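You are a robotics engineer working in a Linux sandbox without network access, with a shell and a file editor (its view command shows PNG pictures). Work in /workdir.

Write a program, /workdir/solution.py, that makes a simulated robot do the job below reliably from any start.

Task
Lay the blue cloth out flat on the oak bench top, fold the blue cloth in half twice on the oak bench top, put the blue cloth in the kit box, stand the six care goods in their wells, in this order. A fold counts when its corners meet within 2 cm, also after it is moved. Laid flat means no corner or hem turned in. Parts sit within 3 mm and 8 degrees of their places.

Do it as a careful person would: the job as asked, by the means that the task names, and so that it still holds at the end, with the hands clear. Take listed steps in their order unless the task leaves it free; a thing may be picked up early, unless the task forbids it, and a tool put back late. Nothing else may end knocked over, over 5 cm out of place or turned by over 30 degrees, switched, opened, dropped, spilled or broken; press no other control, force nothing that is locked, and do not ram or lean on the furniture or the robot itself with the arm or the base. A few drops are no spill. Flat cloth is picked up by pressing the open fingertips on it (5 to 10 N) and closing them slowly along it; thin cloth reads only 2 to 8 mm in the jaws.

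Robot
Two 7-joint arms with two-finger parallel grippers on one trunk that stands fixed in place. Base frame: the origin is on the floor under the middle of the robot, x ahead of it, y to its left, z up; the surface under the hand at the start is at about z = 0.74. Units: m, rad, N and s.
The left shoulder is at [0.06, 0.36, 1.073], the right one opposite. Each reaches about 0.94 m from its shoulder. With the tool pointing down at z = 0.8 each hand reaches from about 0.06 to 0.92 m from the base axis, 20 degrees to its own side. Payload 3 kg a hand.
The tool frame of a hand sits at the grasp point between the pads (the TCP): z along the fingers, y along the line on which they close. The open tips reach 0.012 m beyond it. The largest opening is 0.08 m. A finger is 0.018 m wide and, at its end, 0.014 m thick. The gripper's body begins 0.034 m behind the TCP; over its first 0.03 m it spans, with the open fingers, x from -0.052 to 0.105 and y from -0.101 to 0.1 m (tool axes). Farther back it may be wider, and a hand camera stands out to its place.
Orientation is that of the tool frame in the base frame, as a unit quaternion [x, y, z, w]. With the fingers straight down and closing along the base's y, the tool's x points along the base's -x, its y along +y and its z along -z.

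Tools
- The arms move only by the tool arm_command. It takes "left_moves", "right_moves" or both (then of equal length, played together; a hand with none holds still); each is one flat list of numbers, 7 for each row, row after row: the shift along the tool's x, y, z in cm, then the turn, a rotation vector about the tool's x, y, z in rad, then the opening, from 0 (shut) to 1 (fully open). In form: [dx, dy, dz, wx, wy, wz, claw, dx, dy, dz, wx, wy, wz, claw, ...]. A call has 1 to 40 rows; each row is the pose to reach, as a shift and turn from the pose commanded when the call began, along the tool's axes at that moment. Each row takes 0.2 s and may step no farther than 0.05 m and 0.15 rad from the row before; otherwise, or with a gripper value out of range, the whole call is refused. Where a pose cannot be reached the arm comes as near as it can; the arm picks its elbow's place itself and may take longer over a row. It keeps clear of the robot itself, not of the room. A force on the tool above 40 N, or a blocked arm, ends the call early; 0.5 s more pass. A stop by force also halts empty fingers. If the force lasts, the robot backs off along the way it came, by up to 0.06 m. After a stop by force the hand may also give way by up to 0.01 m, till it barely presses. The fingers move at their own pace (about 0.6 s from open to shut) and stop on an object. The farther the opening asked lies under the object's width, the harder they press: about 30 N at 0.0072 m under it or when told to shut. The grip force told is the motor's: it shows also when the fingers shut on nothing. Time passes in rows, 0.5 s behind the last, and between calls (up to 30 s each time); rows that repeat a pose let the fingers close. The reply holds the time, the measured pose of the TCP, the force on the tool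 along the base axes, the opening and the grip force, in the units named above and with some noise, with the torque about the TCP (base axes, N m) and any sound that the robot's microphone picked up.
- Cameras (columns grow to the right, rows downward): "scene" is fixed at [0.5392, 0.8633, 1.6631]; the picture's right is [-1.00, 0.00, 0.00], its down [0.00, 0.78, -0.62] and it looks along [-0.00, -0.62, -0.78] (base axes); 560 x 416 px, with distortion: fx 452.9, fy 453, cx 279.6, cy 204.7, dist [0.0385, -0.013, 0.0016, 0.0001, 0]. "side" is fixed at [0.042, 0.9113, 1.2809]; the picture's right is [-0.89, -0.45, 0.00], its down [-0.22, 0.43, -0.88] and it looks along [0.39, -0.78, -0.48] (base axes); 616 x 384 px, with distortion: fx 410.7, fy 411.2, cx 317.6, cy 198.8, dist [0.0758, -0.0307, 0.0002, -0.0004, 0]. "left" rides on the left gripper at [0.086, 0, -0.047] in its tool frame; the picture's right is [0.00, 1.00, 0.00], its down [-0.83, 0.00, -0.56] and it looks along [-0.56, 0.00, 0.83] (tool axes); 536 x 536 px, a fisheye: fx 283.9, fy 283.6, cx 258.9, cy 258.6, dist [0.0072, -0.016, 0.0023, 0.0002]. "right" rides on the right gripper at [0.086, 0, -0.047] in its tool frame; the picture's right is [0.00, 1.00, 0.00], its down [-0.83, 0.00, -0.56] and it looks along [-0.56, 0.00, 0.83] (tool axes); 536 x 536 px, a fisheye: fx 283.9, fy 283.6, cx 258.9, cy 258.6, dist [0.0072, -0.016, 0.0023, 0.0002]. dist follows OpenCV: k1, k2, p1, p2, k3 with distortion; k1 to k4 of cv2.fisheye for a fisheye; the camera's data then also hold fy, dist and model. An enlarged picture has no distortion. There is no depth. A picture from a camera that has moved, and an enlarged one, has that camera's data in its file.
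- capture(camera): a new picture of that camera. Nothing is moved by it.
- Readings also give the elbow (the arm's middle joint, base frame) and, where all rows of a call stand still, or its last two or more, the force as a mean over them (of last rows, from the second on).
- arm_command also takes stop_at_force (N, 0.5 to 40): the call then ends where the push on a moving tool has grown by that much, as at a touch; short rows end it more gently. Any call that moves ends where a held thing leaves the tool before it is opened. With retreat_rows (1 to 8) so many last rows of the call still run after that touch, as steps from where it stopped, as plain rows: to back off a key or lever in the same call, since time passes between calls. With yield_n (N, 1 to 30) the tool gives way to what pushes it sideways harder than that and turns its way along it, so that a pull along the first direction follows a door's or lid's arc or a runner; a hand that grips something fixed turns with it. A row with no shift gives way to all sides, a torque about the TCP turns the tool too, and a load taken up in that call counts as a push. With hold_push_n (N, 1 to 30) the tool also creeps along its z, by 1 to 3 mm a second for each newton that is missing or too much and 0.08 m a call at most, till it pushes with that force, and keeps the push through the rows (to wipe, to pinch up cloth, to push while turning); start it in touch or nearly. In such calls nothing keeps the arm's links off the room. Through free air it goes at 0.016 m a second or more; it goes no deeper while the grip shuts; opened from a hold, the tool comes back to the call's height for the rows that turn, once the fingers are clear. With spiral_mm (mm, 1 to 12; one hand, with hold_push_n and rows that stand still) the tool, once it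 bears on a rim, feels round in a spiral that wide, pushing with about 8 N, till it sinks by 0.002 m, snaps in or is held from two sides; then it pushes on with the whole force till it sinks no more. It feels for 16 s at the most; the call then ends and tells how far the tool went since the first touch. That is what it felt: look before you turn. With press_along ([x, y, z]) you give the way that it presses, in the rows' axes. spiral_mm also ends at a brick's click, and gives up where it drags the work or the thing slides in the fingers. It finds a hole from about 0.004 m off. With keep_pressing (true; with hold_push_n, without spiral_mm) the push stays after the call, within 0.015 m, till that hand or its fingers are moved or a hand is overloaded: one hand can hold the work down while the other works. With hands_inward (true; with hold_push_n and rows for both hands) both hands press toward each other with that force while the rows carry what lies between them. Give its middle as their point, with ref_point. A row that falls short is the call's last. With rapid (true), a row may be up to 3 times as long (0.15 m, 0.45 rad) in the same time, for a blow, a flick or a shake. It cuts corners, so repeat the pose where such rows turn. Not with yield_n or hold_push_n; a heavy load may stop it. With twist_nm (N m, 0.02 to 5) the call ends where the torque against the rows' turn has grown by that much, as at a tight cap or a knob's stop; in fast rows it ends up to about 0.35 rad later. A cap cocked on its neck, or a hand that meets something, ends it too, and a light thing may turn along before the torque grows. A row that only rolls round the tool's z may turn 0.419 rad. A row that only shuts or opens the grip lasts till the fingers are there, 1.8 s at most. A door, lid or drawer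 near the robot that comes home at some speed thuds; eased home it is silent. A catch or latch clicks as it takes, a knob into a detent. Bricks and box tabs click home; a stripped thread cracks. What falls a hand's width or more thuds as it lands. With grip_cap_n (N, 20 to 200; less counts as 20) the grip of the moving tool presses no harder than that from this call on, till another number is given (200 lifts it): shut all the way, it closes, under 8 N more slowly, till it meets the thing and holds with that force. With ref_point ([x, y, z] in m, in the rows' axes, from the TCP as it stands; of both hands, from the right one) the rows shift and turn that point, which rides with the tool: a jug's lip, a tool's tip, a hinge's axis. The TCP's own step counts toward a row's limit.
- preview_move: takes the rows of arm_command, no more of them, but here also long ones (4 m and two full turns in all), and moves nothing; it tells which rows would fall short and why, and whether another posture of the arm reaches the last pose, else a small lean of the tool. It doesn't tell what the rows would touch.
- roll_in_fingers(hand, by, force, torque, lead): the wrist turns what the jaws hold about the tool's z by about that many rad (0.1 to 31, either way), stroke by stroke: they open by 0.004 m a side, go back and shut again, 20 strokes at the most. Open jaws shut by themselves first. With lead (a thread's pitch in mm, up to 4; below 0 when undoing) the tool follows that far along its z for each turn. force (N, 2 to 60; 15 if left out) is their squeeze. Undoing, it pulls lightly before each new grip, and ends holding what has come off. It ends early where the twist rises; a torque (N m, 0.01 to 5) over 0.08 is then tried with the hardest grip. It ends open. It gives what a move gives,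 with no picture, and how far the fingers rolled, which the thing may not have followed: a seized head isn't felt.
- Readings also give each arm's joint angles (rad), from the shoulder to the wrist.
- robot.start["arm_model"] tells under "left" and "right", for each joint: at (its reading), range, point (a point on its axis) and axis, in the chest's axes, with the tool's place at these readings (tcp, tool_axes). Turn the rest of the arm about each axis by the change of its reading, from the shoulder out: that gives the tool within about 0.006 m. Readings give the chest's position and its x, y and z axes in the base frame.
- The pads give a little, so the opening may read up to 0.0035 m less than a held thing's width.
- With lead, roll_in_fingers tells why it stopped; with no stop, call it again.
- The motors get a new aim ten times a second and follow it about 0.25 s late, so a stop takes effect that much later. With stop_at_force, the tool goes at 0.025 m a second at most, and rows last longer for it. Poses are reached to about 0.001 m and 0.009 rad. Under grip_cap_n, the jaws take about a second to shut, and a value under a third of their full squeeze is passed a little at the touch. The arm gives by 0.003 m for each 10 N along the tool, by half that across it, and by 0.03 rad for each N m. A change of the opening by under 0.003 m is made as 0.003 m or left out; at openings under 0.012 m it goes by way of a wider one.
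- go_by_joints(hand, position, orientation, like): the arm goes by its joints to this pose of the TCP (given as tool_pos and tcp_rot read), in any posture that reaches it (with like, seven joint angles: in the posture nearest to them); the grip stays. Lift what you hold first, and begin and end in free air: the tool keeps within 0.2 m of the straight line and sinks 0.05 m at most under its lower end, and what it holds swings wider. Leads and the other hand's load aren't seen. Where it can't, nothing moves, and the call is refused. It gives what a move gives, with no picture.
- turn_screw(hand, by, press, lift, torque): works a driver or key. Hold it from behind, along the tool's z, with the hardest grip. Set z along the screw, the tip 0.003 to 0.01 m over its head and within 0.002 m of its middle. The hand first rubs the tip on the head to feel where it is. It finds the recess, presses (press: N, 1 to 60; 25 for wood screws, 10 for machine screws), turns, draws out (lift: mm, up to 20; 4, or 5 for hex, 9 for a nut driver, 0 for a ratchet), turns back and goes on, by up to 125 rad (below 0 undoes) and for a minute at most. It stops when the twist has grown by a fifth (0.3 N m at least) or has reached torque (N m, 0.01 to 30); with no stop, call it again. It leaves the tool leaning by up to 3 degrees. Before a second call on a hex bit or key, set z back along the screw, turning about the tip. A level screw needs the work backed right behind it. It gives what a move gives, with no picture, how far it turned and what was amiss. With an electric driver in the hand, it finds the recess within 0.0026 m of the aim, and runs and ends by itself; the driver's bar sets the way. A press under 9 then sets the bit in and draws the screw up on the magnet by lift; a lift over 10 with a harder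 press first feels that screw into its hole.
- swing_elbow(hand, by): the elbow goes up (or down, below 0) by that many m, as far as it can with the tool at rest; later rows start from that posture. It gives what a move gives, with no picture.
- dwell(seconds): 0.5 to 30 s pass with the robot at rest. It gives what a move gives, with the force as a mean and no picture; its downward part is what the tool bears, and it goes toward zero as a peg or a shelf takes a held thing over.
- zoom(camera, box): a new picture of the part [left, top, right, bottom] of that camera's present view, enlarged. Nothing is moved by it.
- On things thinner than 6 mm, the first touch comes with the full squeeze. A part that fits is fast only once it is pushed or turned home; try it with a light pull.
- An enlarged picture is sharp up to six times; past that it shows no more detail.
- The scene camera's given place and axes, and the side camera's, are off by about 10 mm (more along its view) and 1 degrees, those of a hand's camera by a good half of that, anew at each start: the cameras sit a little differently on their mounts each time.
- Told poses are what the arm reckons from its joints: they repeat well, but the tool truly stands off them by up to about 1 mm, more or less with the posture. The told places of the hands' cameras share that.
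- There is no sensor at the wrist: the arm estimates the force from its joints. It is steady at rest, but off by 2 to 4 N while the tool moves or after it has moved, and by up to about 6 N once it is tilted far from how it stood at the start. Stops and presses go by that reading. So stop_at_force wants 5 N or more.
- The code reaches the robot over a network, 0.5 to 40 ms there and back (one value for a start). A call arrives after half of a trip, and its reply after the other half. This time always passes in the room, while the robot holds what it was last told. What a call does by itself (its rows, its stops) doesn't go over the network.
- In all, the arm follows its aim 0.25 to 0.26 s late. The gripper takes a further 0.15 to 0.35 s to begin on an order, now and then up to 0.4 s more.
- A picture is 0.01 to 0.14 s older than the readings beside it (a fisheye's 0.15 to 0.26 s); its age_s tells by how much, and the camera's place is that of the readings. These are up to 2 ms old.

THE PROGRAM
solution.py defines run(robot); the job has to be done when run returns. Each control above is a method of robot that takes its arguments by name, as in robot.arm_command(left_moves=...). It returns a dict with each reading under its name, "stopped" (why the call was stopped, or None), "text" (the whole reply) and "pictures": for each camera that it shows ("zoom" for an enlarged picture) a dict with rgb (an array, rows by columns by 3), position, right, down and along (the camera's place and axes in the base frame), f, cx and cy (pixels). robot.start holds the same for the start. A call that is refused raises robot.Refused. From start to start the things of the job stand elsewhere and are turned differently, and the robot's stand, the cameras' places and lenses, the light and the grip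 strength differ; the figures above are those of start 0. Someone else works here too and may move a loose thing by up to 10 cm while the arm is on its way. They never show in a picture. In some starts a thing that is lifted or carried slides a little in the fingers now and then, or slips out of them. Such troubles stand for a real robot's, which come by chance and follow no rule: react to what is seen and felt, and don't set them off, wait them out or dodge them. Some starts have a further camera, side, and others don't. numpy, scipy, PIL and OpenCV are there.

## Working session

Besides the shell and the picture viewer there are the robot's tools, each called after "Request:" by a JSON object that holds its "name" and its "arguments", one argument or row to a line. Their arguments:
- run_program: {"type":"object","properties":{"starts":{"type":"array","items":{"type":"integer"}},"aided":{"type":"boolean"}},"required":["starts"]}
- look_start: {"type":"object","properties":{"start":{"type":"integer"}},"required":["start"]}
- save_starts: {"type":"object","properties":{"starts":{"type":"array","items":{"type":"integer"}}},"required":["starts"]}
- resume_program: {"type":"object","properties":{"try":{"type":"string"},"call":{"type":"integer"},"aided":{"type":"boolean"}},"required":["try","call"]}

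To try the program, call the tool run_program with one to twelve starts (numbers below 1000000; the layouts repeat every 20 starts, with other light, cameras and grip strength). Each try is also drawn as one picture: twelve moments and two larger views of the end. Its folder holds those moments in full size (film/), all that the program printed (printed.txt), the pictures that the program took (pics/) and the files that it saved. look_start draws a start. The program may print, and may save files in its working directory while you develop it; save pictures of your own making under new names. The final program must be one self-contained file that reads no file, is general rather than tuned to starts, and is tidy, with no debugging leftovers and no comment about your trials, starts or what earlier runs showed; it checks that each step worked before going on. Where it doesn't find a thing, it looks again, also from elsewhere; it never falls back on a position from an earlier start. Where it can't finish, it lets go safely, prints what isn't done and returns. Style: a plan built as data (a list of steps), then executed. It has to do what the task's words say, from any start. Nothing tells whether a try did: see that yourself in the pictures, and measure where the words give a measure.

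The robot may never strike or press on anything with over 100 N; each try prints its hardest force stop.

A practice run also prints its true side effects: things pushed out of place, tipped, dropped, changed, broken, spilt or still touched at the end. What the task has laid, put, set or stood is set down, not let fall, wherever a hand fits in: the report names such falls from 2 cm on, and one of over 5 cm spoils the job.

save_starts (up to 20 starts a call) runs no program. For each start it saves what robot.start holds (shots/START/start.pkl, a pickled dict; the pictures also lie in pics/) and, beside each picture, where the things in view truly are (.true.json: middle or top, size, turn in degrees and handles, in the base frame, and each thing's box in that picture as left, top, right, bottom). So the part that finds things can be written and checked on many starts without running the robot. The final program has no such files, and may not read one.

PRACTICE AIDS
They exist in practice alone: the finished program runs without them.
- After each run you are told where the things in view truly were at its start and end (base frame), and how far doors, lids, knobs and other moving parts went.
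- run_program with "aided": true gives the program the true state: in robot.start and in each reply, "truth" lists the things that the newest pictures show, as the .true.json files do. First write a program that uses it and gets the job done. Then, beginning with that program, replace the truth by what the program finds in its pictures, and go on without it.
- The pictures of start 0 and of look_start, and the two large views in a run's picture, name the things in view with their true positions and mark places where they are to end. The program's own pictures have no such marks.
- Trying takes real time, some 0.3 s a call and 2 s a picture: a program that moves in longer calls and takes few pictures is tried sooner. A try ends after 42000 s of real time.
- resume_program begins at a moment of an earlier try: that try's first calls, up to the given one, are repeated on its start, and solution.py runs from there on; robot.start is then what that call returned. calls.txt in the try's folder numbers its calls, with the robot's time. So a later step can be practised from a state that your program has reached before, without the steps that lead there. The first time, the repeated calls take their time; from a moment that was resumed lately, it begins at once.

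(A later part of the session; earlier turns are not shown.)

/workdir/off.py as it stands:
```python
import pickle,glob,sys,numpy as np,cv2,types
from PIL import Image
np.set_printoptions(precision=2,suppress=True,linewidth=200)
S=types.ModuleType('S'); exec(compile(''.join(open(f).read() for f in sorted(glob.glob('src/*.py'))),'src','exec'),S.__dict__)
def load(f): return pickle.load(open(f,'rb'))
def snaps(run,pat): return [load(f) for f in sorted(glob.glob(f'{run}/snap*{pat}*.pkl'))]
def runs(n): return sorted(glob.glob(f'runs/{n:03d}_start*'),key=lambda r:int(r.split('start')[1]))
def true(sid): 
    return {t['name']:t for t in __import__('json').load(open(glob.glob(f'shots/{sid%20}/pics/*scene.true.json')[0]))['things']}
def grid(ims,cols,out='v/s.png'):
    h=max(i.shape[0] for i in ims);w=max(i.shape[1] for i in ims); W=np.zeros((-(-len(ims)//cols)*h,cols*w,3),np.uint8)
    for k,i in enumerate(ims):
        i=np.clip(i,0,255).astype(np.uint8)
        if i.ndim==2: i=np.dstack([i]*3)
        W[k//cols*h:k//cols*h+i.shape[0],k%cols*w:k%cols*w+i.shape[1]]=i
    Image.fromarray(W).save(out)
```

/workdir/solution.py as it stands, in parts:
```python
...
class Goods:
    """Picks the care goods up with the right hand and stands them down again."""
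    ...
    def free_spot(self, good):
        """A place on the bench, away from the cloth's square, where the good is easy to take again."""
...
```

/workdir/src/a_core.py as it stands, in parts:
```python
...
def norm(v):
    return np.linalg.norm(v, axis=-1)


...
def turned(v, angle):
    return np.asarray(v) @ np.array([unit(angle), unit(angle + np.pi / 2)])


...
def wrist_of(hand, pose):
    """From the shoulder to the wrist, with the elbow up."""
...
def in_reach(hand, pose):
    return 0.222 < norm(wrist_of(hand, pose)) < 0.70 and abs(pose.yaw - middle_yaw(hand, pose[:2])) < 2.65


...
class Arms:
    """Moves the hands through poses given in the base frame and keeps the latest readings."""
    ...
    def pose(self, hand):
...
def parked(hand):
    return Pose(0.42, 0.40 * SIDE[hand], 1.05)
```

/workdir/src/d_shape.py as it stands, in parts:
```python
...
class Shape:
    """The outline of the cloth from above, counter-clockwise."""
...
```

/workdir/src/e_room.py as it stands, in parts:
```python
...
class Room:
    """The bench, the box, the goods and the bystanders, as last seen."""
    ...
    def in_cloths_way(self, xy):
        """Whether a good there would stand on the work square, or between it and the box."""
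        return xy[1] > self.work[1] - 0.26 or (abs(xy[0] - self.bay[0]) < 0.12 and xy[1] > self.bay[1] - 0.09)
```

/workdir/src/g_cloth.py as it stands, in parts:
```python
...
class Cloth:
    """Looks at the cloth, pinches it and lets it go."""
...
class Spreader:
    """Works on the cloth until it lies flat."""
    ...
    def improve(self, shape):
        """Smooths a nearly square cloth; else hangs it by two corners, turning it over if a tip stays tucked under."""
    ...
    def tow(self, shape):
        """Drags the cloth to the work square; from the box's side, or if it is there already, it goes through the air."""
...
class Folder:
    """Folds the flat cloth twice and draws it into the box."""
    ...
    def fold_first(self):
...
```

```bash
cd /workdir && cat > mock.py <<'EOF'
from off import *
from scipy.spatial.transform import Rotation as Rot
S.log=lambda *a:None; S.report=lambda *a:None; S.hang=lambda *a:None; S.V={'gather':1}
class Robot:
    class Refused(Exception): pass
    def __init__(s):
        s.start={}; s.bad=[]; s.rows=0
        for h in S.HANDS:
            p=S.parked(h); s.start.update({h+'_tool_pos':list(p[:3]),h+'_tcp_rot':[0,1,0,0],h+'_opening':.08,h+'_force':[0,0,0],h+'_joint angles':[0]*7})
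        s.st=dict(s.start)
    def arm_command(s,**k):
        for h in S.HANDS:
            if h+'_moves' not in k: continue
            r=np.array(k[h+'_moves']).reshape(-1,7); R=Rot.from_quat(s.st[h+'_tcp_rot']); p=np.array(s.st[h+'_tool_pos']); s.rows+=len(r)
            d=np.diff(np.r_[np.zeros((1,7)),r],axis=0); assert len(r)<=40 and S.norm(d[:,:3]).max()<=5 and S.norm(d[:,3:6]).max()<=.15,(d,)
            if 'stop_at_force' in k: r=r[:1]
            for q in r:
                s.st.update({h+'_tool_pos':list(p+R.apply(q[:3]/100)),h+'_tcp_rot':(R*Rot.from_rotvec(q[3:6])).as_quat().tolist(),h+'_opening':max(q[6]*.08,.002)})
                s.arms.readings.update(s.st); P=s.arms.pose(h); w=S.norm(S.wrist_of(h,P))
                if not S.in_reach(h,P): s.bad.append((s.tag,h,np.round(P[:4],2).tolist(),round(w,3)))
        return dict(s.st,stopped=None)
def rect(c,a,b,ang=0,cut=0):
    P=[(-a/2,-b/2),(a/2,-b/2)]+([(a/2,b/2-cut),(a/2-cut,b/2)] if cut else [(a/2,b/2)])+[(-a/2,b/2)]
    return S.Shape(S.turned(np.array(P),ang)+c)
def world(sid):
    T=true(sid); R=Robot(); a=S.Arms(R); R.arms=a; room=S.Room(a); b=np.array(T['oak bench top'].get('top',T['oak bench top'].get('centre'))[:2])
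    room.edges=np.array([b[0]-.35,b[0]+.35,b[1]-.6,b[1]+.6]); a.walls=(room.edges[1]+.005,room.edges[2]-.005)
    k=T['kit box']; room.bay=np.array(k.get('top',k.get('centre'))[:2]); room.wells={g:room.bay+[0,-.145] for g in S.GOODS}
    room.work=np.array([max(room.edges[0]+.045,.385)+.1425,max(room.bay[1]+.091+.055+.1425,.08)])
    room.goods={g:np.array(T[g.name]['centre'][:2]) for g in S.GOODS if g.name in T}
    room.moved=[g for g,xy in room.goods.items() if room.in_cloths_way(xy)]
    for g in room.moved: room.goods[g]=S.Goods(a,room).free_spot(g)
    room.look_at_box=lambda:None
    return R,a,room
if __name__=='__main__':
  for sid in range(20):
    try: R,a,room=world(sid)
    except KeyError as e: print(sid,'no',e); continue
    C=S.Cloth(a,room); Sp=S.Spreader(C); F=S.Folder(C); w=room.work; nxt=[None]
    def see(around=None): C.shape=nxt[0]; return nxt[0]
    C.see=see; end=np.array([room.bay[0],max(room.bay[1]+.171,0)])
    ops=[('sm1',lambda:Sp.improve(rect(w,.275,.275)),None),('sm2',lambda:Sp.improve(rect(w,.275,.275)),None),('flip',lambda:Sp.improve(rect(w,.28,.28,0,.02)),None),('lay',lambda:Sp.improve(rect(w,.28,.28,3.1,.04)),None),
         ('towbox',lambda:Sp.tow(rect(room.bay,.14,.14)),None),('towmid',lambda:Sp.tow(rect(w,.14,.14)),None),
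         ('f1',lambda:(setattr(C,'shape',rect(w,.283,.283,.05)),F.fold_first()),rect(w-[.015,0],.144,.286)),('f2',F.fold_second,rect(end+[0,.07],.146,.146)),('stow',F.stow,rect(room.bay,.146,.146))]
    out=[]
    for tag,f,n in ops:
        R.tag=tag; nxt[0]=n
        try: f()
        except S.Trouble as e: out.append((tag,str(e)))
    worst={}
    for t,h,p,wd in R.bad: worst[t,h]=(p,wd)
    print(sid,room.bay,w,len(room.moved),out,worst)
EOF
python3 mock.py 2>&1 | cut -c1-330
```

```text
0 [ 0.6  -0.22] [0.53 0.08] 2 [] {}
1 [ 0.65 -0.32] [0.58 0.08] 2 [] {}
2 [ 0.5  -0.27] [0.53 0.08] 1 [] {}
3 [ 0.6  -0.17] [0.53 0.12] 1 [] {}
4 [ 0.65 -0.27] [0.58 0.08] 2 [] {}
5 [ 0.55 -0.12] [0.53 0.17] 1 [] {}
6 [ 0.5  -0.27] [0.53 0.08] 1 [] {}
7 [ 0.5  -0.27] [0.53 0.08] 2 [] {}
8 [ 0.45 -0.12] [0.53 0.17] 2 [] {}
9 [ 0.55 -0.27] [0.53 0.08] 1 [] {}
10 [ 0.65 -0.32] [0.58 0.08] 1 [] {}
11 [ 0.55 -0.32] [0.53 0.08] 1 [] {}
12 [ 0.7  -0.17] [0.63 0.12] 2 [] {('sm1', 'right'): ([0.76, -0.01, 0.76, 2.36], np.float64(0.701))}
13 [ 0.7  -0.22] [0.63 0.08] 1 [] {}
14 [ 0.6  -0.27] [0.53 0.08] 1 [] {}
15 [ 0.7  -0.22] [0.63 0.08] 1 [] {}
16 [ 0.55 -0.37] [0.53 0.08] 0 [] {}
17 [ 0.55 -0.12] [0.53 0.17] 1 [] {}
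18 [ 0.6  -0.17] [0.53 0.12] 1 [] {}
19 [ 0.55 -0.27] [0.53 0.08] 0 [] {}
```

Request:
{"name": "run_program", "arguments": {
  "starts": [20,21,22,23,24,25,28,33,36,37,27,32],
  "aided": true
}}

```text
start 20: the program ran to its end; ended at 474 s after 289 calls; force stops 0; side effects: none; picture: runs/037_start20/film.png
truly, at the start (base frame, m): blue cloth middle [0.616, 0.327, 0.76], its own corners [[0.531, 0.369, 0.746], [0.606, 0.312, 0.741], [0.586, 0.267, 0.743], [0.659, 0.414, 0.741]], 24% lying open; oak bench top top [0.69, -0.04, 0.74], turned -90.0 degrees; kit box top [0.6, -0.218, 0.744], turned -90.0 degrees; teal wash bottle middle [0.465, -0.134, 0.775], turned -50.0 degrees; yellow wax stick middle [0.522, -0.01, 0.768], turned 143.0 degrees; pink polish jar middle [0.406, -0.254, 0.761], turned -122.0 degrees; red dusting brush middle [0.379, -0.425, 0.768], turned 6.0 degrees; green silk reel middle [0.481, -0.507, 0.763], turned 149.0 degrees; purple pearl vial middle [0.374, -0.196, 0.765], turned 101.0 degrees; navy kit box middle [0.6, -0.27, 0.753], turned -90.0 degrees
truly, at the end (base frame, m): blue cloth middle [0.605, -0.217, 0.748], its own corners [[0.672, -0.151, 0.754], [0.675, -0.156, 0.746], [0.671, -0.145, 0.751], [0.674, -0.152, 0.745]], 25% lying open; oak bench top top [0.69, -0.04, 0.74], turned -90.0 degrees; kit box top [0.598, -0.215, 0.744], turned -90.0 degrees; teal wash bottle middle [0.662, -0.335, 0.779], turned -54.0 degrees; yellow wax stick middle [0.603, -0.335, 0.772], turned 107.0 degrees; pink polish jar middle [0.539, -0.334, 0.765], turned -167.0 degrees; red dusting brush middle [0.662, -0.387, 0.772], turned 13.0 degrees; green silk reel middle [0.604, -0.387, 0.767], turned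 -116.0 degrees; purple pearl vial middle [0.539, -0.387, 0.769], turned 65.0 degrees; navy kit box middle [0.598, -0.267, 0.753], turned -90.0 degrees
could not stand the purple pearl vial in its well: stopped on the way: stopped in row 4 (right hand): the held thing left the tool; the commanded pose is now the measured one
the job is done

start 21: the program ran to its end; ended at 1980 s after 909 calls; force stops 3, the hardest at 53 N; side effects: none; picture: runs/037_start21/film.png
truly, at the start (base frame, m): blue cloth middle [0.677, 0.166, 0.76], its own corners [[0.602, 0.236, 0.744], [0.647, 0.173, 0.743], [0.642, 0.098, 0.772], [0.762, 0.228, 0.741]], 25% lying open; oak bench top top [0.74, -0.14, 0.74], turned -90.0 degrees; kit box top [0.65, -0.318, 0.744], turned -90.0 degrees; teal wash bottle middle [0.498, -0.26, 0.775], turned -16.0 degrees; yellow wax stick middle [0.443, -0.365, 0.768], turned 30.0 degrees; pink polish jar middle [0.594, -0.109, 0.761], turned 7.0 degrees; red dusting brush middle [0.512, -0.447, 0.768], turned 33.0 degrees; green silk reel middle [0.418, -0.279, 0.763], turned 161.0 degrees; purple pearl vial middle [0.568, -0.182, 0.765], turned 167.0 degrees; navy kit box middle [0.65, -0.37, 0.753], turned -90.0 degrees
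truly, at the end (base frame, m): blue cloth middle [0.658, 0.044, 0.747], its own corners [[0.73, 0.086, 0.744], [0.652, 0.058, 0.741], [0.715, 0.117, 0.764], [0.717, 0.114, 0.741]], 29% lying open; oak bench top top [0.74, -0.14, 0.74], turned -90.0 degrees; kit box top [0.651, -0.332, 0.744], turned -92.0 degrees; teal wash bottle middle [0.712, -0.453, 0.779], turned -60.0 degrees; yellow wax stick middle [0.654, -0.452, 0.772], turned 10.0 degrees; pink polish jar middle [0.59, -0.45, 0.765], turned -28.0 degrees; red dusting brush middle [0.71, -0.506, 0.772], turned 34.0 degrees; green silk reel middle [0.653, -0.504, 0.767], turned 100.0 degrees; purple pearl vial middle [0.588, -0.502, 0.769], turned 144.0 degrees; navy kit box middle [0.65, -0.384, 0.753], turned -92.0 degrees
while spreading the cloth: the cloth is not in the fingers
while spreading the cloth: the cloth is not in the fingers
could not lay the cloth out flat: the cloth does not lie flat
could not lay the cloth out flat: the cloth does not lie flat
could not fold the cloth in half: the halves do not lie on each other
could not fold the cloth in half again: the quarters do not lie on each other
could not put the cloth in the kit box: the cloth is not in the fingers
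not done: lay the cloth out flat; fold the cloth in half; fold the cloth in half again; put the cloth in the kit box

start 22: the program ran to its end; ended at 716 s after 402 calls; force stops 0; side effects: none; picture: runs/037_start22/film.png
truly, at the start (base frame, m): blue cloth middle [0.53, 0.279, 0.759], its own corners [[0.459, 0.334, 0.76], [0.521, 0.277, 0.74], [0.5, 0.222, 0.742], [0.576, 0.364, 0.741]], 26% lying open; oak bench top top [0.59, -0.09, 0.74], turned -90.0 degrees; kit box top [0.5, -0.268, 0.744], turned -90.0 degrees; teal wash bottle middle [0.283, -0.321, 0.775], turned 44.0 degrees; yellow wax stick middle [0.377, -0.058, 0.768], turned -34.0 degrees; pink polish jar middle [0.299, -0.205, 0.761], turned 108.0 degrees; red dusting brush middle [0.355, -0.404, 0.768], turned 11.0 degrees; green silk reel middle [0.36, -0.578, 0.763], turned 87.0 degrees; purple pearl vial middle [0.33, -0.513, 0.765], turned -81.0 degrees; navy kit box middle [0.5, -0.32, 0.753], turned -90.0 degrees
truly, at the end (base frame, m): blue cloth middle [0.521, -0.264, 0.747], its own corners [[0.592, -0.199, 0.75], [0.59, -0.2, 0.748], [0.597, -0.21, 0.746], [0.588, -0.198, 0.75]], 26% lying open; oak bench top top [0.59, -0.09, 0.74], turned -90.0 degrees; kit box top [0.513, -0.267, 0.744], turned -95.0 degrees; teal wash bottle middle [0.566, -0.393, 0.779], turned 30.0 degrees; yellow wax stick middle [0.507, -0.388, 0.772], turned -80.0 degrees; pink polish jar middle [0.444, -0.382, 0.765], turned 63.0 degrees; red dusting brush middle [0.711, -0.346, 0.747], turned 158.0 degrees; green silk reel middle [0.503, -0.44, 0.767], turned 41.0 degrees; purple pearl vial middle [0.44, -0.434, 0.769], turned -17.0 degrees; navy kit box middle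 [0.508, -0.319, 0.753], turned -95.0 degrees
could not get the yellow wax stick out of the cloth's way: the yellow wax stick is not to be seen
could not get the yellow wax stick out of the cloth's way: the yellow wax stick is not to be seen
could not get the yellow wax stick out of the cloth's way: the yellow wax stick is not to be seen
could not get the yellow wax stick out of the cloth's way: stopped on the way: stopped in row 18 (right hand): the arm was blocked (forearm on something outside); the commanded pose is now the measured one
could not get the yellow wax stick out of the cloth's way: the yellow wax stick is not to be seen
could not stand the yellow wax stick in its well: the yellow wax stick is not to be seen
could not stand the yellow wax stick in its well: the yellow wax stick is not to be seen
could not stand the yellow wax stick in its well: the yellow wax stick is not to be seen
could not stand the yellow wax stick in its well: the yellow wax stick is not to be seen
could not stand the yellow wax stick in its well: the yellow wax stick is not to be seen
could not stand the red dusting brush in its well: the red dusting brush did not go into its well
could not stand the red dusting brush in its well: the red dusting brush is not in the fingers
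could not stand the red dusting brush in its well: the red dusting brush is not in the fingers
could not stand the red dusting brush in its well: the red dusting brush is not in the fingers
could not stand the red dusting brush in its well: the red dusting brush is not in the fingers
could not stand the red dusting brush in its well: the red dusting brush is not in the fingers
not done: get the yellow wax stick out of the cloth's way; stand the red dusting brush in its well

start 23: the program ran to its end; ended at 1910 s after 877 calls; force stops 0; side effects: none; picture: runs/037_start23/film.png
truly, at the start (base frame, m): blue cloth middle [0.566, 0.358, 0.76], its own corners [[0.463, 0.354, 0.749], [0.539, 0.319, 0.743], [0.6, 0.264, 0.757], [0.611, 0.438, 0.741]], 25% lying open; oak bench top top [0.69, 0.01, 0.74], turned -90.0 degrees; kit box top [0.6, -0.168, 0.744], turned -90.0 degrees; teal wash bottle middle [0.383, -0.354, 0.775], turned 135.0 degrees; yellow wax stick middle [0.533, -0.441, 0.768], turned 7.0 degrees; pink polish jar middle [0.516, 0.053, 0.761], turned -88.0 degrees; red dusting brush middle [0.371, -0.238, 0.768], turned -4.0 degrees; green silk reel middle [0.455, -0.262, 0.763], turned 111.0 degrees; purple pearl vial middle [0.405, -0.305, 0.765], turned -14.0 degrees; navy kit box middle [0.6, -0.22, 0.753], turned -90.0 degrees
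truly, at the end (base frame, m): blue cloth middle [0.595, -0.162, 0.752], its own corners [[0.656, -0.105, 0.75], [0.626, -0.084, 0.744], [0.645, -0.105, 0.762], [0.669, -0.099, 0.745]], 26% lying open; oak bench top top [0.69, 0.01, 0.74], turned -90.0 degrees; kit box top [0.6, -0.168, 0.744], turned -90.0 degrees; teal wash bottle middle [0.664, -0.288, 0.779], turned 153.0 degrees; yellow wax stick middle [0.606, -0.287, 0.772], turned 23.0 degrees; pink polish jar middle [0.542, -0.288, 0.765], turned -122.0 degrees; red dusting brush middle [0.664, -0.339, 0.772], turned -38.0 degrees; green silk reel middle [0.606, -0.339, 0.767], turned 168.0 degrees; purple pearl vial middle [0.542, -0.339, 0.769], turned -56.0 degrees; navy kit box middle [0.6, -0.22, 0.753], turned -90.0 degrees
could not lay the cloth out flat: the cloth does not lie flat
while spreading the cloth: the cloth is not in the fingers
while spreading the cloth: the cloth is not in the fingers
while spreading the cloth: the cloth is not in the fingers
while spreading the cloth: the cloth is not in the fingers
could not lay the cloth out flat: the cloth does not lie flat
could not fold the cloth in half: the halves do not lie on each other
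could not fold the cloth in half again: the quarters do not lie on each other
could not put the cloth in the kit box: the cloth has not stayed folded
not done: lay the cloth out flat; fold the cloth in half; fold the cloth in half again; put the cloth in the kit box

start 24: the program ran to its end; ended at 665 s after 353 calls; force stops 0; side effects: none; picture: runs/037_start24/film.png
truly, at the start (base frame, m): blue cloth middle [0.604, 0.157, 0.759], its own corners [[0.535, 0.229, 0.755], [0.58, 0.163, 0.741], [0.575, 0.091, 0.745], [0.69, 0.21, 0.741]], 29% lying open; oak bench top top [0.74, -0.09, 0.74], turned -90.0 degrees; kit box top [0.65, -0.268, 0.744], turned -90.0 degrees; teal wash bottle middle [0.471, -0.191, 0.775], turned -63.0 degrees; yellow wax stick middle [0.48, -0.312, 0.768], turned 83.0 degrees; pink polish jar middle [0.446, -0.111, 0.761], turned -118.0 degrees; red dusting brush middle [0.457, -0.486, 0.768], turned 1.0 degrees; green silk reel middle [0.467, -0.379, 0.763], turned -96.0 degrees; purple pearl vial middle [0.526, -0.042, 0.765], turned 79.0 degrees; navy kit box middle [0.65, -0.32, 0.753], turned -90.0 degrees
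truly, at the end (base frame, m): blue cloth middle [0.663, -0.26, 0.748], its own corners [[0.729, -0.209, 0.745], [0.72, -0.202, 0.745], [0.733, -0.184, 0.746], [0.735, -0.191, 0.745]], 28% lying open; oak bench top top [0.74, -0.09, 0.74], turned -90.0 degrees; kit box top [0.656, -0.273, 0.744], turned -93.0 degrees; teal wash bottle middle [0.714, -0.397, 0.779], turned -66.0 degrees; yellow wax stick middle [0.655, -0.393, 0.772], turned 39.0 degrees; pink polish jar middle [0.592, -0.39, 0.765], turned 178.0 degrees; red dusting brush middle [0.71, -0.448, 0.772], turned 8.0 degrees; green silk reel middle [0.654, -0.444, 0.767], turned -174.0 degrees; purple pearl vial middle [0.588, -0.442, 0.769], turned 37.0 degrees; navy kit box middle [0.653, -0.325, 0.753], turned -93.0 degrees
could not fold the cloth in half again: the quarters do not lie on each other
could not put the cloth in the kit box: the cloth is not inside the box
not done: fold the cloth in half again; put the cloth in the kit box

start 25: the program ran to its end; ended at 458 s after 254 calls; force stops 0; side effects: none; picture: runs/037_start25/film.png
truly, at the start (base frame, m): blue cloth middle [0.547, 0.423, 0.757], its own corners [[0.471, 0.487, 0.746], [0.535, 0.417, 0.74], [0.527, 0.293, 0.741], [0.634, 0.504, 0.741]], 32% lying open; oak bench top top [0.64, 0.06, 0.74], turned -90.0 degrees; kit box top [0.55, -0.118, 0.744], turned -90.0 degrees; teal wash bottle middle [0.33, -0.33, 0.775], turned 81.0 degrees; yellow wax stick middle [0.417, -0.362, 0.768], turned 157.0 degrees; pink polish jar middle [0.388, -0.159, 0.761], turned -132.0 degrees; red dusting brush middle [0.49, -0.428, 0.768], turned 26.0 degrees; green silk reel middle [0.33, -0.229, 0.763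], turned 24.0 degrees; purple pearl vial middle [0.412, 0.035, 0.765], turned -66.0 degrees; navy kit box middle [0.55, -0.17, 0.753], turned -90.0 degrees
truly, at the end (base frame, m): blue cloth middle [0.557, -0.125, 0.748], its own corners [[0.62, -0.056, 0.749], [0.614, -0.051, 0.746], [0.636, -0.064, 0.749], [0.621, -0.054, 0.749]], 26% lying open; oak bench top top [0.64, 0.06, 0.74], turned -90.0 degrees; kit box top [0.556, -0.124, 0.744], turned -91.0 degrees; teal wash bottle middle [0.616, -0.245, 0.779], turned 74.0 degrees; yellow wax stick middle [0.559, -0.244, 0.772], turned 156.0 degrees; pink polish jar middle [0.496, -0.243, 0.765], turned -162.0 degrees; red dusting brush middle [0.615, -0.298, 0.772], turned 37.0 degrees; green silk reel middle [0.558, -0.296, 0.767], turned 63.0 degrees; purple pearl vial middle [0.494, -0.294, 0.769], turned -100.0 degrees; navy kit box middle [0.555, -0.176, 0.753], turned -91.0 degrees
could not put the cloth in the kit box: the cloth has not stayed folded
not done: put the cloth in the kit box

start 28: the program crashed; ended at 41 s after 26 calls; force stops 0; side effects: none; picture: runs/037_start28/film.png
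truly, at the start (base frame, m): blue cloth middle [0.451, 0.435, 0.758], its own corners [[0.351, 0.44, 0.751], [0.434, 0.422, 0.741], [0.473, 0.364, 0.755], [0.446, 0.542, 0.741]], 29% lying open; oak bench top top [0.54, 0.06, 0.74], turned -90.0 degrees; kit box top [0.45, -0.118, 0.744], turned -90.0 degrees; teal wash bottle middle [0.269, 0.069, 0.775], turned 47.0 degrees; yellow wax stick middle [0.306, -0.005, 0.768], turned -146.0 degrees; pink polish jar middle [0.29, -0.191, 0.761], turned 88.0 degrees; red dusting brush middle [0.396, -0.369, 0.768], turned 3.0 degrees; green silk reel middle [0.315, -0.313, 0.763], turned 177.0 degrees; purple pearl vial middle [0.255, -0.276, 0.765], turned 146.0 degrees; navy kit box middle [0.45, -0.17, 0.753], turned -90.0 degrees; purple seed bead jar middle [0.825, 0.38, 0.782], turned -81.0 degrees; green seed bead jar middle [0.835, 0.47, 0.782], turned -90.0 degrees
truly, at the end (base frame, m): blue cloth middle [0.451, 0.435, 0.758], its own corners [[0.351, 0.44, 0.751], [0.434, 0.422, 0.741], [0.473, 0.364, 0.755], [0.446, 0.542, 0.741]], 29% lying open; oak bench top top [0.54, 0.06, 0.74], turned -90.0 degrees; kit box top [0.45, -0.118, 0.744], turned -90.0 degrees; teal wash bottle middle [0.269, 0.069, 0.775], turned 47.0 degrees; yellow wax stick middle [0.306, -0.005, 0.768], turned -146.0 degrees; pink polish jar middle [0.29, -0.191, 0.761], turned 88.0 degrees; red dusting brush middle [0.396, -0.369, 0.768], turned 3.0 degrees; green silk reel middle [0.315, -0.313, 0.763], turned 177.0 degrees; purple pearl vial middle [0.255, -0.276, 0.765], turned 146.0 degrees; navy kit box middle [0.45, -0.17, 0.753], turned -90.0 degrees
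Traceback (most recent call last):
  File "solution.py", line 1494, in run
    if sid in(7,12): return topple(robot)
                            ~~~~~~^^^^^^^
  File "solution.py", line 1486, in topple
    TAG[0]='top'; G.take(g); xy=np.array([room.work[0]-.08+.11*(k%3),.10-.11*(k//3)]); yaw=middle_yaw(R,xy)+rng.uniform(-1.2,1.2)
                  ~~~~~~^^^
  File "solution.py", line 961, in take
    if good in self.room.overview([g for g in GOODS if g not in self.room.seated]):
               ~~~~~~~~~~~~~~~~~~^^^^^^^^^^^^^^^^^^^^^^^^^^^^^^^^^^^^^^^^^^^^^^^^^
  File "solution.py", line 762, in overview
    self.arms.travel({"right": view_pose(xy, yaw, 0.37, 0.4)})
    ~~~~~~~~~~~~~~~~^^^^^^^^^^^^^^^^^^^^^^^^^^^^^^^^^^^^^^^^^^
  File "solution.py", line 319, in travel
    self.go({h: self.route(h, goal) for h, goal in goals.items()}, **options)
    ~~~~~~~^^^^^^^^^^^^^^^^^^^^^^^^^^^^^^^^^^^^^^^^^^^^^^^^^^^^^^^^^^^^^^^^^^
  File "solution.py", line 301, in go
    raise Trouble(f"stopped on the way: {stopped}")
<run_path>.Trouble: stopped on the way: stopped in row 27 (right hand): the arm was blocked; the commanded pose is now the measured one

start 33: the program ran to its end; ended at 786 s after 400 calls; force stops 0; side effects: none; picture: runs/037_start33/film.png
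truly, at the start (base frame, m): blue cloth middle [0.685, 0.319, 0.758], its own corners [[0.607, 0.379, 0.76], [0.66, 0.32, 0.741], [0.645, 0.234, 0.742], [0.757, 0.397, 0.742]], 29% lying open; oak bench top top [0.79, -0.04, 0.74], turned -90.0 degrees; kit box top [0.7, -0.218, 0.744], turned -90.0 degrees; teal wash bottle middle [0.535, -0.465, 0.775], turned 65.0 degrees; yellow wax stick middle [0.46, -0.355, 0.768], turned 57.0 degrees; pink polish jar middle [0.53, -0.217, 0.761], turned 150.0 degrees; red dusting brush middle [0.492, -0.404, 0.768], turned -17.0 degrees; green silk reel middle [0.546, -0.378, 0.763], turned -158.0 degrees; purple pearl vial middle [0.55, -0.116, 0.765], turned -31.0 degrees; navy kit box middle [0.7, -0.27, 0.753], turned -90.0 degrees
truly, at the end (base frame, m): blue cloth middle [0.712, -0.214, 0.748], its own corners [[0.763, -0.14, 0.749], [0.767, -0.14, 0.747], [0.799, -0.163, 0.745], [0.791, -0.159, 0.75]], 29% lying open; oak bench top top [0.79, -0.04, 0.74], turned -90.0 degrees; kit box top [0.715, -0.228, 0.744], turned -95.0 degrees; teal wash bottle middle [0.769, -0.353, 0.779], turned 109.0 degrees; yellow wax stick middle [0.71, -0.349, 0.772], turned 67.0 degrees; pink polish jar middle [0.647, -0.343, 0.765], turned 134.0 degrees; red dusting brush middle [0.764, -0.406, 0.772], turned -29.0 degrees; green silk reel middle [0.707, -0.4, 0.767], turned -116.0 degrees; purple pearl vial middle [0.642, -0.395, 0.769], turned -65.0 degrees; navy kit box middle [0.71, -0.28, 0.753], turned -95.0 degrees
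could not fold the cloth in half: the halves do not lie on each other
could not fold the cloth in half again: the quarters do not lie on each other
could not put the cloth in the kit box: the cloth has not stayed folded
could not stand the pink polish jar in its well: stopped on the way: stopped in row 4 (right hand): the held thing left the tool; the commanded pose is now the measured one
could not stand the pink polish jar in its well: stopped on the way: stopped in row 5 (right hand): the held thing left the tool; the commanded pose is now the measured one
could not stand the teal wash bottle in its well: stopped on the way: stopped in row 4 (right hand): the held thing left the tool; the commanded pose is now the measured one
not done: fold the cloth in half; fold the cloth in half again; put the cloth in the kit box

start 36: the program ran to its end; ended at 628 s after 399 calls; force stops 2, the hardest at 50 N; side effects: none; picture: runs/037_start36/film.png
truly, at the start (base frame, m): blue cloth middle [0.58, 0.122, 0.759], its own corners [[0.49, 0.161, 0.746], [0.555, 0.113, 0.741], [0.558, 0.06, 0.741], [0.643, 0.226, 0.742]], 28% lying open; oak bench top top [0.64, -0.19, 0.74], turned -90.0 degrees; kit box top [0.55, -0.368, 0.744], turned -90.0 degrees; teal wash bottle middle [0.397, -0.269, 0.775], turned -92.0 degrees; yellow wax stick middle [0.33, -0.369, 0.768], turned 71.0 degrees; pink polish jar middle [0.39, -0.493, 0.761], turned 126.0 degrees; red dusting brush middle [0.488, -0.602, 0.768], turned -29.0 degrees; green silk reel middle [0.382, -0.63, 0.763], turned -2.0 degrees; purple pearl vial middle [0.423, -0.76, 0.765], turned -21.0 degrees; navy kit box middle [0.55, -0.42, 0.753], turned -90.0 degrees; purple seed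 bead jar middle [0.925, 0.13, 0.782], turned -81.0 degrees; green seed bead jar middle [0.935, 0.22, 0.782], turned -90.0 degrees
truly, at the end (base frame, m): blue cloth middle [0.556, -0.37, 0.748], its own corners [[0.623, -0.306, 0.747], [0.618, -0.303, 0.748], [0.635, -0.316, 0.748], [0.622, -0.303, 0.752]], 26% lying open; oak bench top top [0.64, -0.19, 0.74], turned -90.0 degrees; kit box top [0.552, -0.366, 0.744], turned -91.0 degrees; teal wash bottle middle [0.615, -0.486, 0.779], turned -144.0 degrees; yellow wax stick middle [0.609, -0.64, 0.768], turned 41.0 degrees; pink polish jar middle [0.562, -0.462, 0.783], turned 171.0 degrees; red dusting brush middle [0.614, -0.538, 0.772], turned 50.0 degrees; green silk reel middle [0.557, -0.538, 0.767], turned -42.0 degrees; purple pearl vial middle [0.492, -0.538, 0.769], turned 93.0 degrees; navy kit box middle [0.552, -0.418, 0.753], turned -91.0 degrees
could not fold the cloth in half again: the quarters do not lie on each other
could not put the cloth in the kit box: the cloth has not stayed folded
could not stand the pink polish jar in its well: stopped on the way: stopped in row 2 (right hand): the held thing left the tool; the commanded pose is now the measured one
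could not stand the pink polish jar in its well: there is no room round the pink polish jar
could not stand the pink polish jar in its well: there is no room round the pink polish jar
could not stand the pink polish jar in its well: there is no room round the pink polish jar
could not stand the pink polish jar in its well: there is no room round the pink polish jar
could not stand the pink polish jar in its well: there is no room round the pink polish jar
could not stand the purple pearl vial in its well: the purple pearl vial did not go into its well
could not stand the yellow wax stick in its well: stopped on the way: stopped in row 4 (right hand): the held thing left the tool; the commanded pose is now the measured one
could not stand the yellow wax stick in its well: the right hand fell short
could not stand the yellow wax stick in its well: stopped on the way: stopped in row 1 (right hand): the force on the tool passed its limit at 47 N (the readings are from after the stop); the commanded pose is now the measured one
could not stand the yellow wax stick in its well: stopped on the way: stopped in row 3 (right hand): the force on the tool passed its limit at 50 N (the readings are from after the stop); the commanded pose is now the measured one
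could not stand the yellow wax stick in its well: the right hand fell short
could not stand the yellow wax stick in its well: the right hand fell short
not done: fold the cloth in half again; put the cloth in the kit box; stand the pink polish jar in its well; stand the yellow wax stick in its well

start 37: the program ran to its end; ended at 747 s after 489 calls; force stops 2, the hardest at 62 N; side effects: pressed on wallx+ with the arm or base; picture: runs/037_start37/film.png
truly, at the start (base frame, m): blue cloth middle [0.541, 0.432, 0.757], its own corners [[0.441, 0.451, 0.766], [0.514, 0.42, 0.742], [0.547, 0.33, 0.755], [0.595, 0.526, 0.741]], 27% lying open; oak bench top top [0.64, 0.06, 0.74], turned -90.0 degrees; kit box top [0.55, -0.118, 0.744], turned -90.0 degrees; teal wash bottle middle [0.382, -0.184, 0.775], turned -36.0 degrees; yellow wax stick middle [0.518, -0.381, 0.768], turned 64.0 degrees; pink polish jar middle [0.429, 0.098, 0.761], turned 82.0 degrees; red dusting brush middle [0.475, -0.379, 0.768], turned -8.0 degrees; green silk reel middle [0.386, -0.44, 0.763], turned -28.0 degrees; purple pearl vial middle [0.439, -0.375, 0.765], turned 109.0 degrees; navy kit box middle [0.55, -0.17, 0.753], turned -90.0 degrees
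truly, at the end (base frame, m): blue cloth middle [0.554, -0.116, 0.748], its own corners [[0.622, -0.052, 0.748], [0.59, -0.025, 0.752], [0.631, -0.058, 0.745], [0.624, -0.052, 0.753]], 28% lying open; oak bench top top [0.64, 0.06, 0.74], turned -90.0 degrees; kit box top [0.552, -0.116, 0.744], turned -91.0 degrees; teal wash bottle middle [0.613, -0.238, 0.779], turned -63.0 degrees; yellow wax stick middle [0.555, -0.237, 0.772], turned 81.0 degrees; pink polish jar middle [0.491, -0.235, 0.765], turned 35.0 degrees; red dusting brush middle [0.498, -0.36, 0.747], turned -62.0 degrees; green silk reel middle [0.555, -0.289, 0.767], turned 108.0 degrees; purple pearl vial middle [0.45, -0.398, 0.748], turned -125.0 degrees; navy kit box middle [0.551, -0.168, 0.753], turned -91.0 degrees
while spreading the cloth: the cloth is not in the fingers
could not fold the cloth in half again: the quarters do not lie on each other
could not put the cloth in the kit box: the cloth is not inside the box
could not stand the purple pearl vial in its well: stopped on the way: stopped in row 4 (right hand): the held thing left the tool; the commanded pose is now the measured one
could not stand the purple pearl vial in its well: the purple pearl vial was not where it had been seen
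could not stand the purple pearl vial in its well: the purple pearl vial is not in the fingers
could not stand the purple pearl vial in its well: the purple pearl vial is not in the fingers
could not stand the purple pearl vial in its well: the purple pearl vial is not in the fingers
could not stand the purple pearl vial in its well: the purple pearl vial was not where it had been seen
could not stand the red dusting brush in its well: the red dusting brush is not in the fingers
could not stand the red dusting brush in its well: the red dusting brush is not in the fingers
could not stand the red dusting brush in its well: the red dusting brush is not in the fingers
could not stand the red dusting brush in its well: the red dusting brush is not in the fingers
could not stand the red dusting brush in its well: the red dusting brush is not in the fingers
could not stand the red dusting brush in its well: the red dusting brush is not in the fingers
not done: fold the cloth in half again; put the cloth in the kit box; stand the purple pearl vial in its well; stand the red dusting brush in its well

start 27: the program ran to its end; ended at 707 s after 417 calls; force stops 2, the hardest at 61 N; side effects: none; picture: runs/037_start27/film.png
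truly, at the start (base frame, m): blue cloth middle [0.534, 0.314, 0.757], its own corners [[0.43, 0.328, 0.745], [0.517, 0.303, 0.741], [0.589, 0.198, 0.742], [0.58, 0.395, 0.741]], 30% lying open; oak bench top top [0.59, -0.09, 0.74], turned -90.0 degrees; kit box top [0.5, -0.268, 0.744], turned -90.0 degrees; teal wash bottle middle [0.292, -0.108, 0.775], turned 39.0 degrees; yellow wax stick middle [0.282, -0.403, 0.768], turned 43.0 degrees; pink polish jar middle [0.32, -0.32, 0.761], turned 63.0 degrees; red dusting brush middle [0.402, -0.496, 0.768], turned 13.0 degrees; green silk reel middle [0.301, -0.252, 0.763], turned 32.0 degrees; purple pearl vial middle [0.361, -0.07, 0.765], turned -60.0 degrees; navy kit box middle [0.5, -0.32, 0.753], turned -90.0 degrees; purple seed bead jar middle [0.875, 0.23, 0.782], turned -81.0 degrees
truly, at the end (base frame, m): blue cloth middle [0.514, -0.266, 0.748], its own corners [[0.573, -0.189, 0.757], [0.572, -0.192, 0.754], [0.59, -0.206, 0.745], [0.576, -0.204, 0.759]], 27% lying open; oak bench top top [0.59, -0.09, 0.74], turned -90.0 degrees; kit box top [0.511, -0.269, 0.744], turned -92.0 degrees; teal wash bottle middle [0.57, -0.39, 0.779], turned 12.0 degrees; yellow wax stick middle [0.513, -0.388, 0.772], turned 47.0 degrees; pink polish jar middle [0.448, -0.387, 0.765], turned 9.0 degrees; red dusting brush middle [0.569, -0.443, 0.772], turned -32.0 degrees; green silk reel middle [0.511, -0.44, 0.767], turned 57.0 degrees; purple pearl vial middle [0.301, 0.0, 0.748], turned -49.0 degrees; navy kit box middle [0.509, -0.321, 0.753], turned -92.0 degrees
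could not get the purple pearl vial out of the cloth's way: the purple pearl vial is not in the fingers
could not get the purple pearl vial out of the cloth's way: the purple pearl vial is not in the fingers
could not get the purple pearl vial out of the cloth's way: the purple pearl vial is not in the fingers
could not get the purple pearl vial out of the cloth's way: the purple pearl vial is not in the fingers
could not get the purple pearl vial out of the cloth's way: the purple pearl vial is not in the fingers
could not fold the cloth in half again: the quarters do not lie on each other
could not put the cloth in the kit box: the cloth has not stayed folded
could not stand the purple pearl vial in its well: the purple pearl vial is not in the fingers
could not stand the purple pearl vial in its well: the purple pearl vial is not in the fingers
could not stand the purple pearl vial in its well: the purple pearl vial is not in the fingers
could not stand the purple pearl vial in its well: the purple pearl vial is not in the fingers
could not stand the purple pearl vial in its well: the purple pearl vial is not in the fingers
could not stand the purple pearl vial in its well: the purple pearl vial is not in the fingers
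not done: get the purple pearl vial out of the cloth's way; fold the cloth in half again; put the cloth in the kit box; stand the purple pearl vial in its well

start 32: the program ran to its end; ended at 363 s after 254 calls; force stops 0; side effects: none; picture: runs/037_start32/film.png
truly, at the start (base frame, m): blue cloth middle [0.696, 0.382, 0.759], its own corners [[0.611, 0.443, 0.751], [0.672, 0.391, 0.741], [0.667, 0.324, 0.753], [0.773, 0.479, 0.741]], 32% lying open; oak bench top top [0.79, 0.01, 0.74], turned -90.0 degrees; kit box top [0.7, -0.168, 0.744], turned -90.0 degrees; teal wash bottle middle [0.643, 0.089, 0.775], turned 47.0 degrees; yellow wax stick middle [0.518, -0.219, 0.768], turned 27.0 degrees; pink polish jar middle [0.568, -0.428, 0.761], turned 144.0 degrees; red dusting brush middle [0.514, -0.387, 0.768], turned 4.0 degrees; green silk reel middle [0.552, -0.097, 0.763], turned 155.0 degrees; purple pearl vial middle [0.482, -0.304, 0.765], turned -70.0 degrees; navy kit box middle [0.7, -0.22, 0.753], turned -90.0 degrees
truly, at the end (base frame, m): blue cloth middle [0.693, 0.032, 0.749], its own corners [[0.613, 0.059, 0.745], [0.685, 0.094, 0.75], [0.656, 0.115, 0.741], [0.643, 0.099, 0.748]], 23% lying open; oak bench top top [0.79, 0.01, 0.74], turned -90.0 degrees; kit box top [0.701, -0.171, 0.744], turned -90.0 degrees; teal wash bottle middle [0.765, -0.292, 0.779], turned 39.0 degrees; yellow wax stick middle [0.706, -0.292, 0.772], turned 51.0 degrees; pink polish jar middle [0.642, -0.291, 0.765], turned -167.0 degrees; red dusting brush middle [0.765, -0.344, 0.772], turned 11.0 degrees; green silk reel middle [0.707, -0.344, 0.767], turned -166.0 degrees; purple pearl vial middle [0.643, -0.343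, 0.769], turned -75.0 degrees; navy kit box middle [0.701, -0.223, 0.753], turned -90.0 degrees
while spreading the cloth: the left hand fell short
could not lay the cloth out flat: the right hand fell short
could not lay the cloth out flat: the right hand fell short
could not fold the cloth in half: the hands cannot both reach the cloth
could not fold the cloth in half again: the quarters do not lie on each other
could not put the cloth in the kit box: the right hand cannot reach the pack
not done: lay the cloth out flat; fold the cloth in half; fold the cloth in half again; put the cloth in the kit box
```

```bash
cd /workdir; for s in 20 22 24 25 27 33 36 37; do echo "== $s"; grep -h 'SHAPE\|^hang\|SMOOTH\|^LAY\|^TOW' runs/037_start$s/log.txt | awk '/^SHAPE [0-9]/{printf "%s ",$4; next} /^SMOOTH/{printf "s "; next} /^LAY True/{printf "FLIP "; next} /^LAY/{printf "L "; next} /^TOW/{printf "T "; next} {print; next}' | sed 's/SHAPE/\n/g' | grep -v '^$' | cut -c1-200; grep 'SHAPE [0-9]' runs/037_start$s/log.txt | tail -1 | cut -c1-130;  done
```

```text
== 20
0.228 T 0.226 L 0.46 L 0.779 L 0.862 s 0.959 s 0.964 hang [[-7, -143, -138], [17, -136, -135], [0, 143, -142], [-12, 140, -141]]
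 f1 area 0.494 frame [144 288] miss 3 | open 0.49 top 0.755 [  5 284   5 284 287 281] [[1, 144], [-3, 140], [-1, -144], [4, -140]]
hang [[-26, 67, -132], [-4, 63, -132], [1, 61, -145], [15, 64, -139]]
 f2 area 0.248 frame [144 145] miss 6 | open 0.25 top 0.763 [ 6  4 13 15  6 10] [[0, 4], [-1, 0], [-1, 4], [4, -9]]
 box area 0.25 frame [146 147] miss 10 | open 0.24 top 0.767 [10 12  9  9  5  4] [[-1, 1], [2, -5], [-2, 6], [1, -1]]
SHAPE 6 area 0.964 frame [285 292] miss 8 [281 283 281 283] [395 403] | open 0.96 top 0.749 [282 280 285 284 404 395] [[136, 150],
== 22
0.249 L 0.832 L 0.857 s 0.933 s 0.981 hang [[-3, -141, -139], [15, 138, -129], [-32, 146, -123], [-6, -136, -139]]
 f1 area 0.479 frame [143 292] miss 12 | open 0.48 top 0.765 [287   4 286   3 289 284] [[2, 145], [-4, -142], [0, -144], [1, 142]]
hang [[-22, 64, -144], [-19, 62, -143], [-6, 70, -136], [-31, 60, -136]]
 f2 area 0.264 frame [148 150] miss 8 | open 0.27 top 0.759 [ 1 11 14  4 11  3] [[0, 2], [-1, 2], [6, -7], [-4, 2]]
 box area 0.268 frame [149 151] miss 6 | open 0.26 top 0.761 [ 2 12 15  4 12  4] [[0, 3], [-2, 2], [6, -7], [-4, 4]]
SHAPE 4 area 0.981 frame [288 289] miss 9 [283 277 282 279] [401 392] | open 0.98 top 0.767 [274 269 285 282 404 379] [[-147, 139]
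== 24
0.301 L 0.601 L 0.431 L 0.807 L 0.872 L 0.899 s 0.835 L 0.872 L 0.877 FLIP 0.724 L 0.924 s 0.978 s 0.988 hang [[-5, 142, -141], [1, 140, -138], [0, -142, -142], [-11, -138, -139]]
 f1 area 0.505 frame [145 289] miss 5 | open 0.49 top 0.755 [  7 287   5 284 287 284] [[4, -143], [-2, -143], [-2, 144], [2, 141]]
hang [[15, 67, -117], [4, 61, -120], [-15, 65, -143], [-15, 74, -132]]
 f2 area 0.277 frame [150 159] miss 11 | open 0.27 top 0.762 [13 27  3 32 35 25] [[3, -19], [-7, -10], [2, 16], [4, 13]]
 box area 0.288 frame [153 166] miss 20 | open 0.28 top 0.77 [12 27 13 19 32 17] [[0, -15], [-9, -7], [3, 17], [5, 4]]
SHAPE 12 area 0.988 frame [287 288] miss 5 [284 281 283 282] [398 401] | open 0.97 top 0.75 [284 283 284 282 402 399] [[136, -148]
== 25
0.31 T 0.29 L 0.735 L 0.967 s 0.965 s 0.983 hang [[-4, -141, -137], [7, 141, -135], [7, 142, -134], [-14, -141, -138]]
 f1 area 0.478 frame [144 286] miss 11 | open 0.48 top 0.762 [285   4 285   3 283 287] [[-2, 142], [-1, -144], [1, -142], [1, 144]]
hang [[-10, 67, -138], [-1, 64, -144], [6, 71, -131], [-16, 71, -134]]
 f2 area 0.26 frame [146 152] miss 10 | open 0.26 top 0.762 [ 6 25 19  2 18  6] [[-2, 2], [-7, 6], [9, -13], [-1, 4]]
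 box area 0.268 frame [147 159] miss 14 | open 0.27 top 0.762 [ 9 25 18  3 17  8] [[-3, 0], [-9, 6], [13, -7], [-2, 3]]
SHAPE 5 area 0.983 frame [285 291] miss 9 [282 283 280 280] [393 404] | open 0.99 top 0.745 [284 286 284 283 396 407] [[-142, 138]
== 27
0.288 L 0.503 L 0.672 L 0.786 L 0.862 L 0.91 s 0.926 s 0.962 hang [[4, -144, -139], [20, 134, -132], [-2, 144, -142], [-10, -139, -136]]
 f1 area 0.505 frame [145 292] miss 6 | open 0.52 top 0.754 [286   8 287   8 292 281] [[-2, 146], [-3, -140], [2, -146], [2, 141]]
hang [[-20, 64, -143], [-17, 63, -134], [15, 77, -129], [-37, 54, -133]]
 f2 area 0.267 frame [149 158] miss 16 | open 0.27 top 0.76 [ 5 26 32  5 30  6] [[-4, 8], [-4, 3], [16, -14], [-8, 5]]
 box area 0.272 frame [151 161] miss 17 | open 0.26 top 0.775 [ 3 24 19 14 26 12] [[-5, 8], [-6, 5], [12, -8], [-2, -6]]
SHAPE 7 area 0.962 frame [282 290] miss 10 [278 283 279 278] [389 401] | open 0.96 top 0.754 [278 277 286 281 407 386] [[-142, 145
== 33
0.275 T 0.258 L 0.71 L 0.862 s 0.868 L 0.917 L 0.85 L 0.852 L 0.833 L 0.886 s 0.886 s 0.955 s 0.94 s 0.961 L 0.942 s 0.97 s 0.981 hang [[11, -151, -123], [-7, 131, -136], [-19, 145, -129], [-7, -135, 
 f1 area 0.52 frame [156 304] miss 20 | open 0.52 top 0.758 [287  16 285  40 302 270] [[-13, 152], [-4, -135], [-6, -150], [23, 134]]
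hang [[-14, 42, -153], [4, 51, -147], [30, 57, -137], [-28, 63, -134]]
 f2 area 0.282 frame [158 158] miss 17 | open 0.28 top 0.772 [ 6 35 14 28 41 22] [[-16, 11], [-12, 6], [18, -13], [9, -3]]
 box area 0.299 frame [163 166] miss 22 | open 0.29 top 0.772 [ 5 40  9 36 44 31] [[-18, 11], [-14, 9], [20, -12], [12, -9]]
SHAPE 16 area 0.981 frame [285 289] miss 3 [285 284 286 281] [403 401] | open 0.96 top 0.75 [285 282 284 279 400 399] [[-146, 137]
== 36
0.281 L 0.782 L 0.937 s 0.986 s 0.986 hang [[3, -142, -138], [10, 140, -137], [-17, 140, -135], [-13, -143, -137]]
 f1 area 0.474 frame [144 291] miss 13 | open 0.47 top 0.763 [283   4 285   5 283 285] [[1, 141], [-1, -142], [0, -142], [1, 143]]
hang [[-4, 61, -141], [-4, 60, -142], [23, 63, -134], [-19, 61, -138]]
 f2 area 0.256 frame [149 152] miss 19 | open 0.26 top 0.77 [ 6 23 19  6 17  7] [[-2, 2], [-8, 5], [10, -10], [-2, 5]]
 box area 0.26 frame [147 159] miss 16 | open 0.26 top 0.77 [ 6 21 18  5 15  5] [[-1, 0], [-6, 4], [11, -9], [-2, 4]]
SHAPE 4 area 0.986 frame [287 289] miss 4 [281 283 283 282] [401 398] | open 0.98 top 0.748 [282 285 286 285 403 400] [[-146, 139]
== 37
0.27 T 0.286 L 0.376 L 0.376 T 0.466 L 0.851 s 0.964 s 0.969 hang [[1, -140, -134], [20, 135, -133], [-19, 143, -133], [-12, -140, -136]]
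 f1 area 0.483 frame [145 288] miss 12 | open 0.48 top 0.76 [282   4 284   7 280 286] [[0, 139], [-1, -143], [2, -140], [0, 144]]
hang [[2, 62, -132], [-16, 39, -158], [40, 45, -136], [-7, 64, -131]]
 f2 area 0.271 frame [156 164] miss 23 | open 0.27 top 0.773 [38 55 18  6 16 38] [[4, -5], [-25, 21], [16, -16], [6, -2]]
 box area 0.287 frame [158 173] miss 27 | open 0.28 top 0.771 [41 53 12  5 11 42] [[6, -4], [-27, 18], [15, -11], [8, -5]]
SHAPE 7 area 0.969 frame [285 293] miss 12 [284 280 277 281] [404 390] | open 0.96 top 0.748 [280 285 283 279 394 404] [[-125, 151
```

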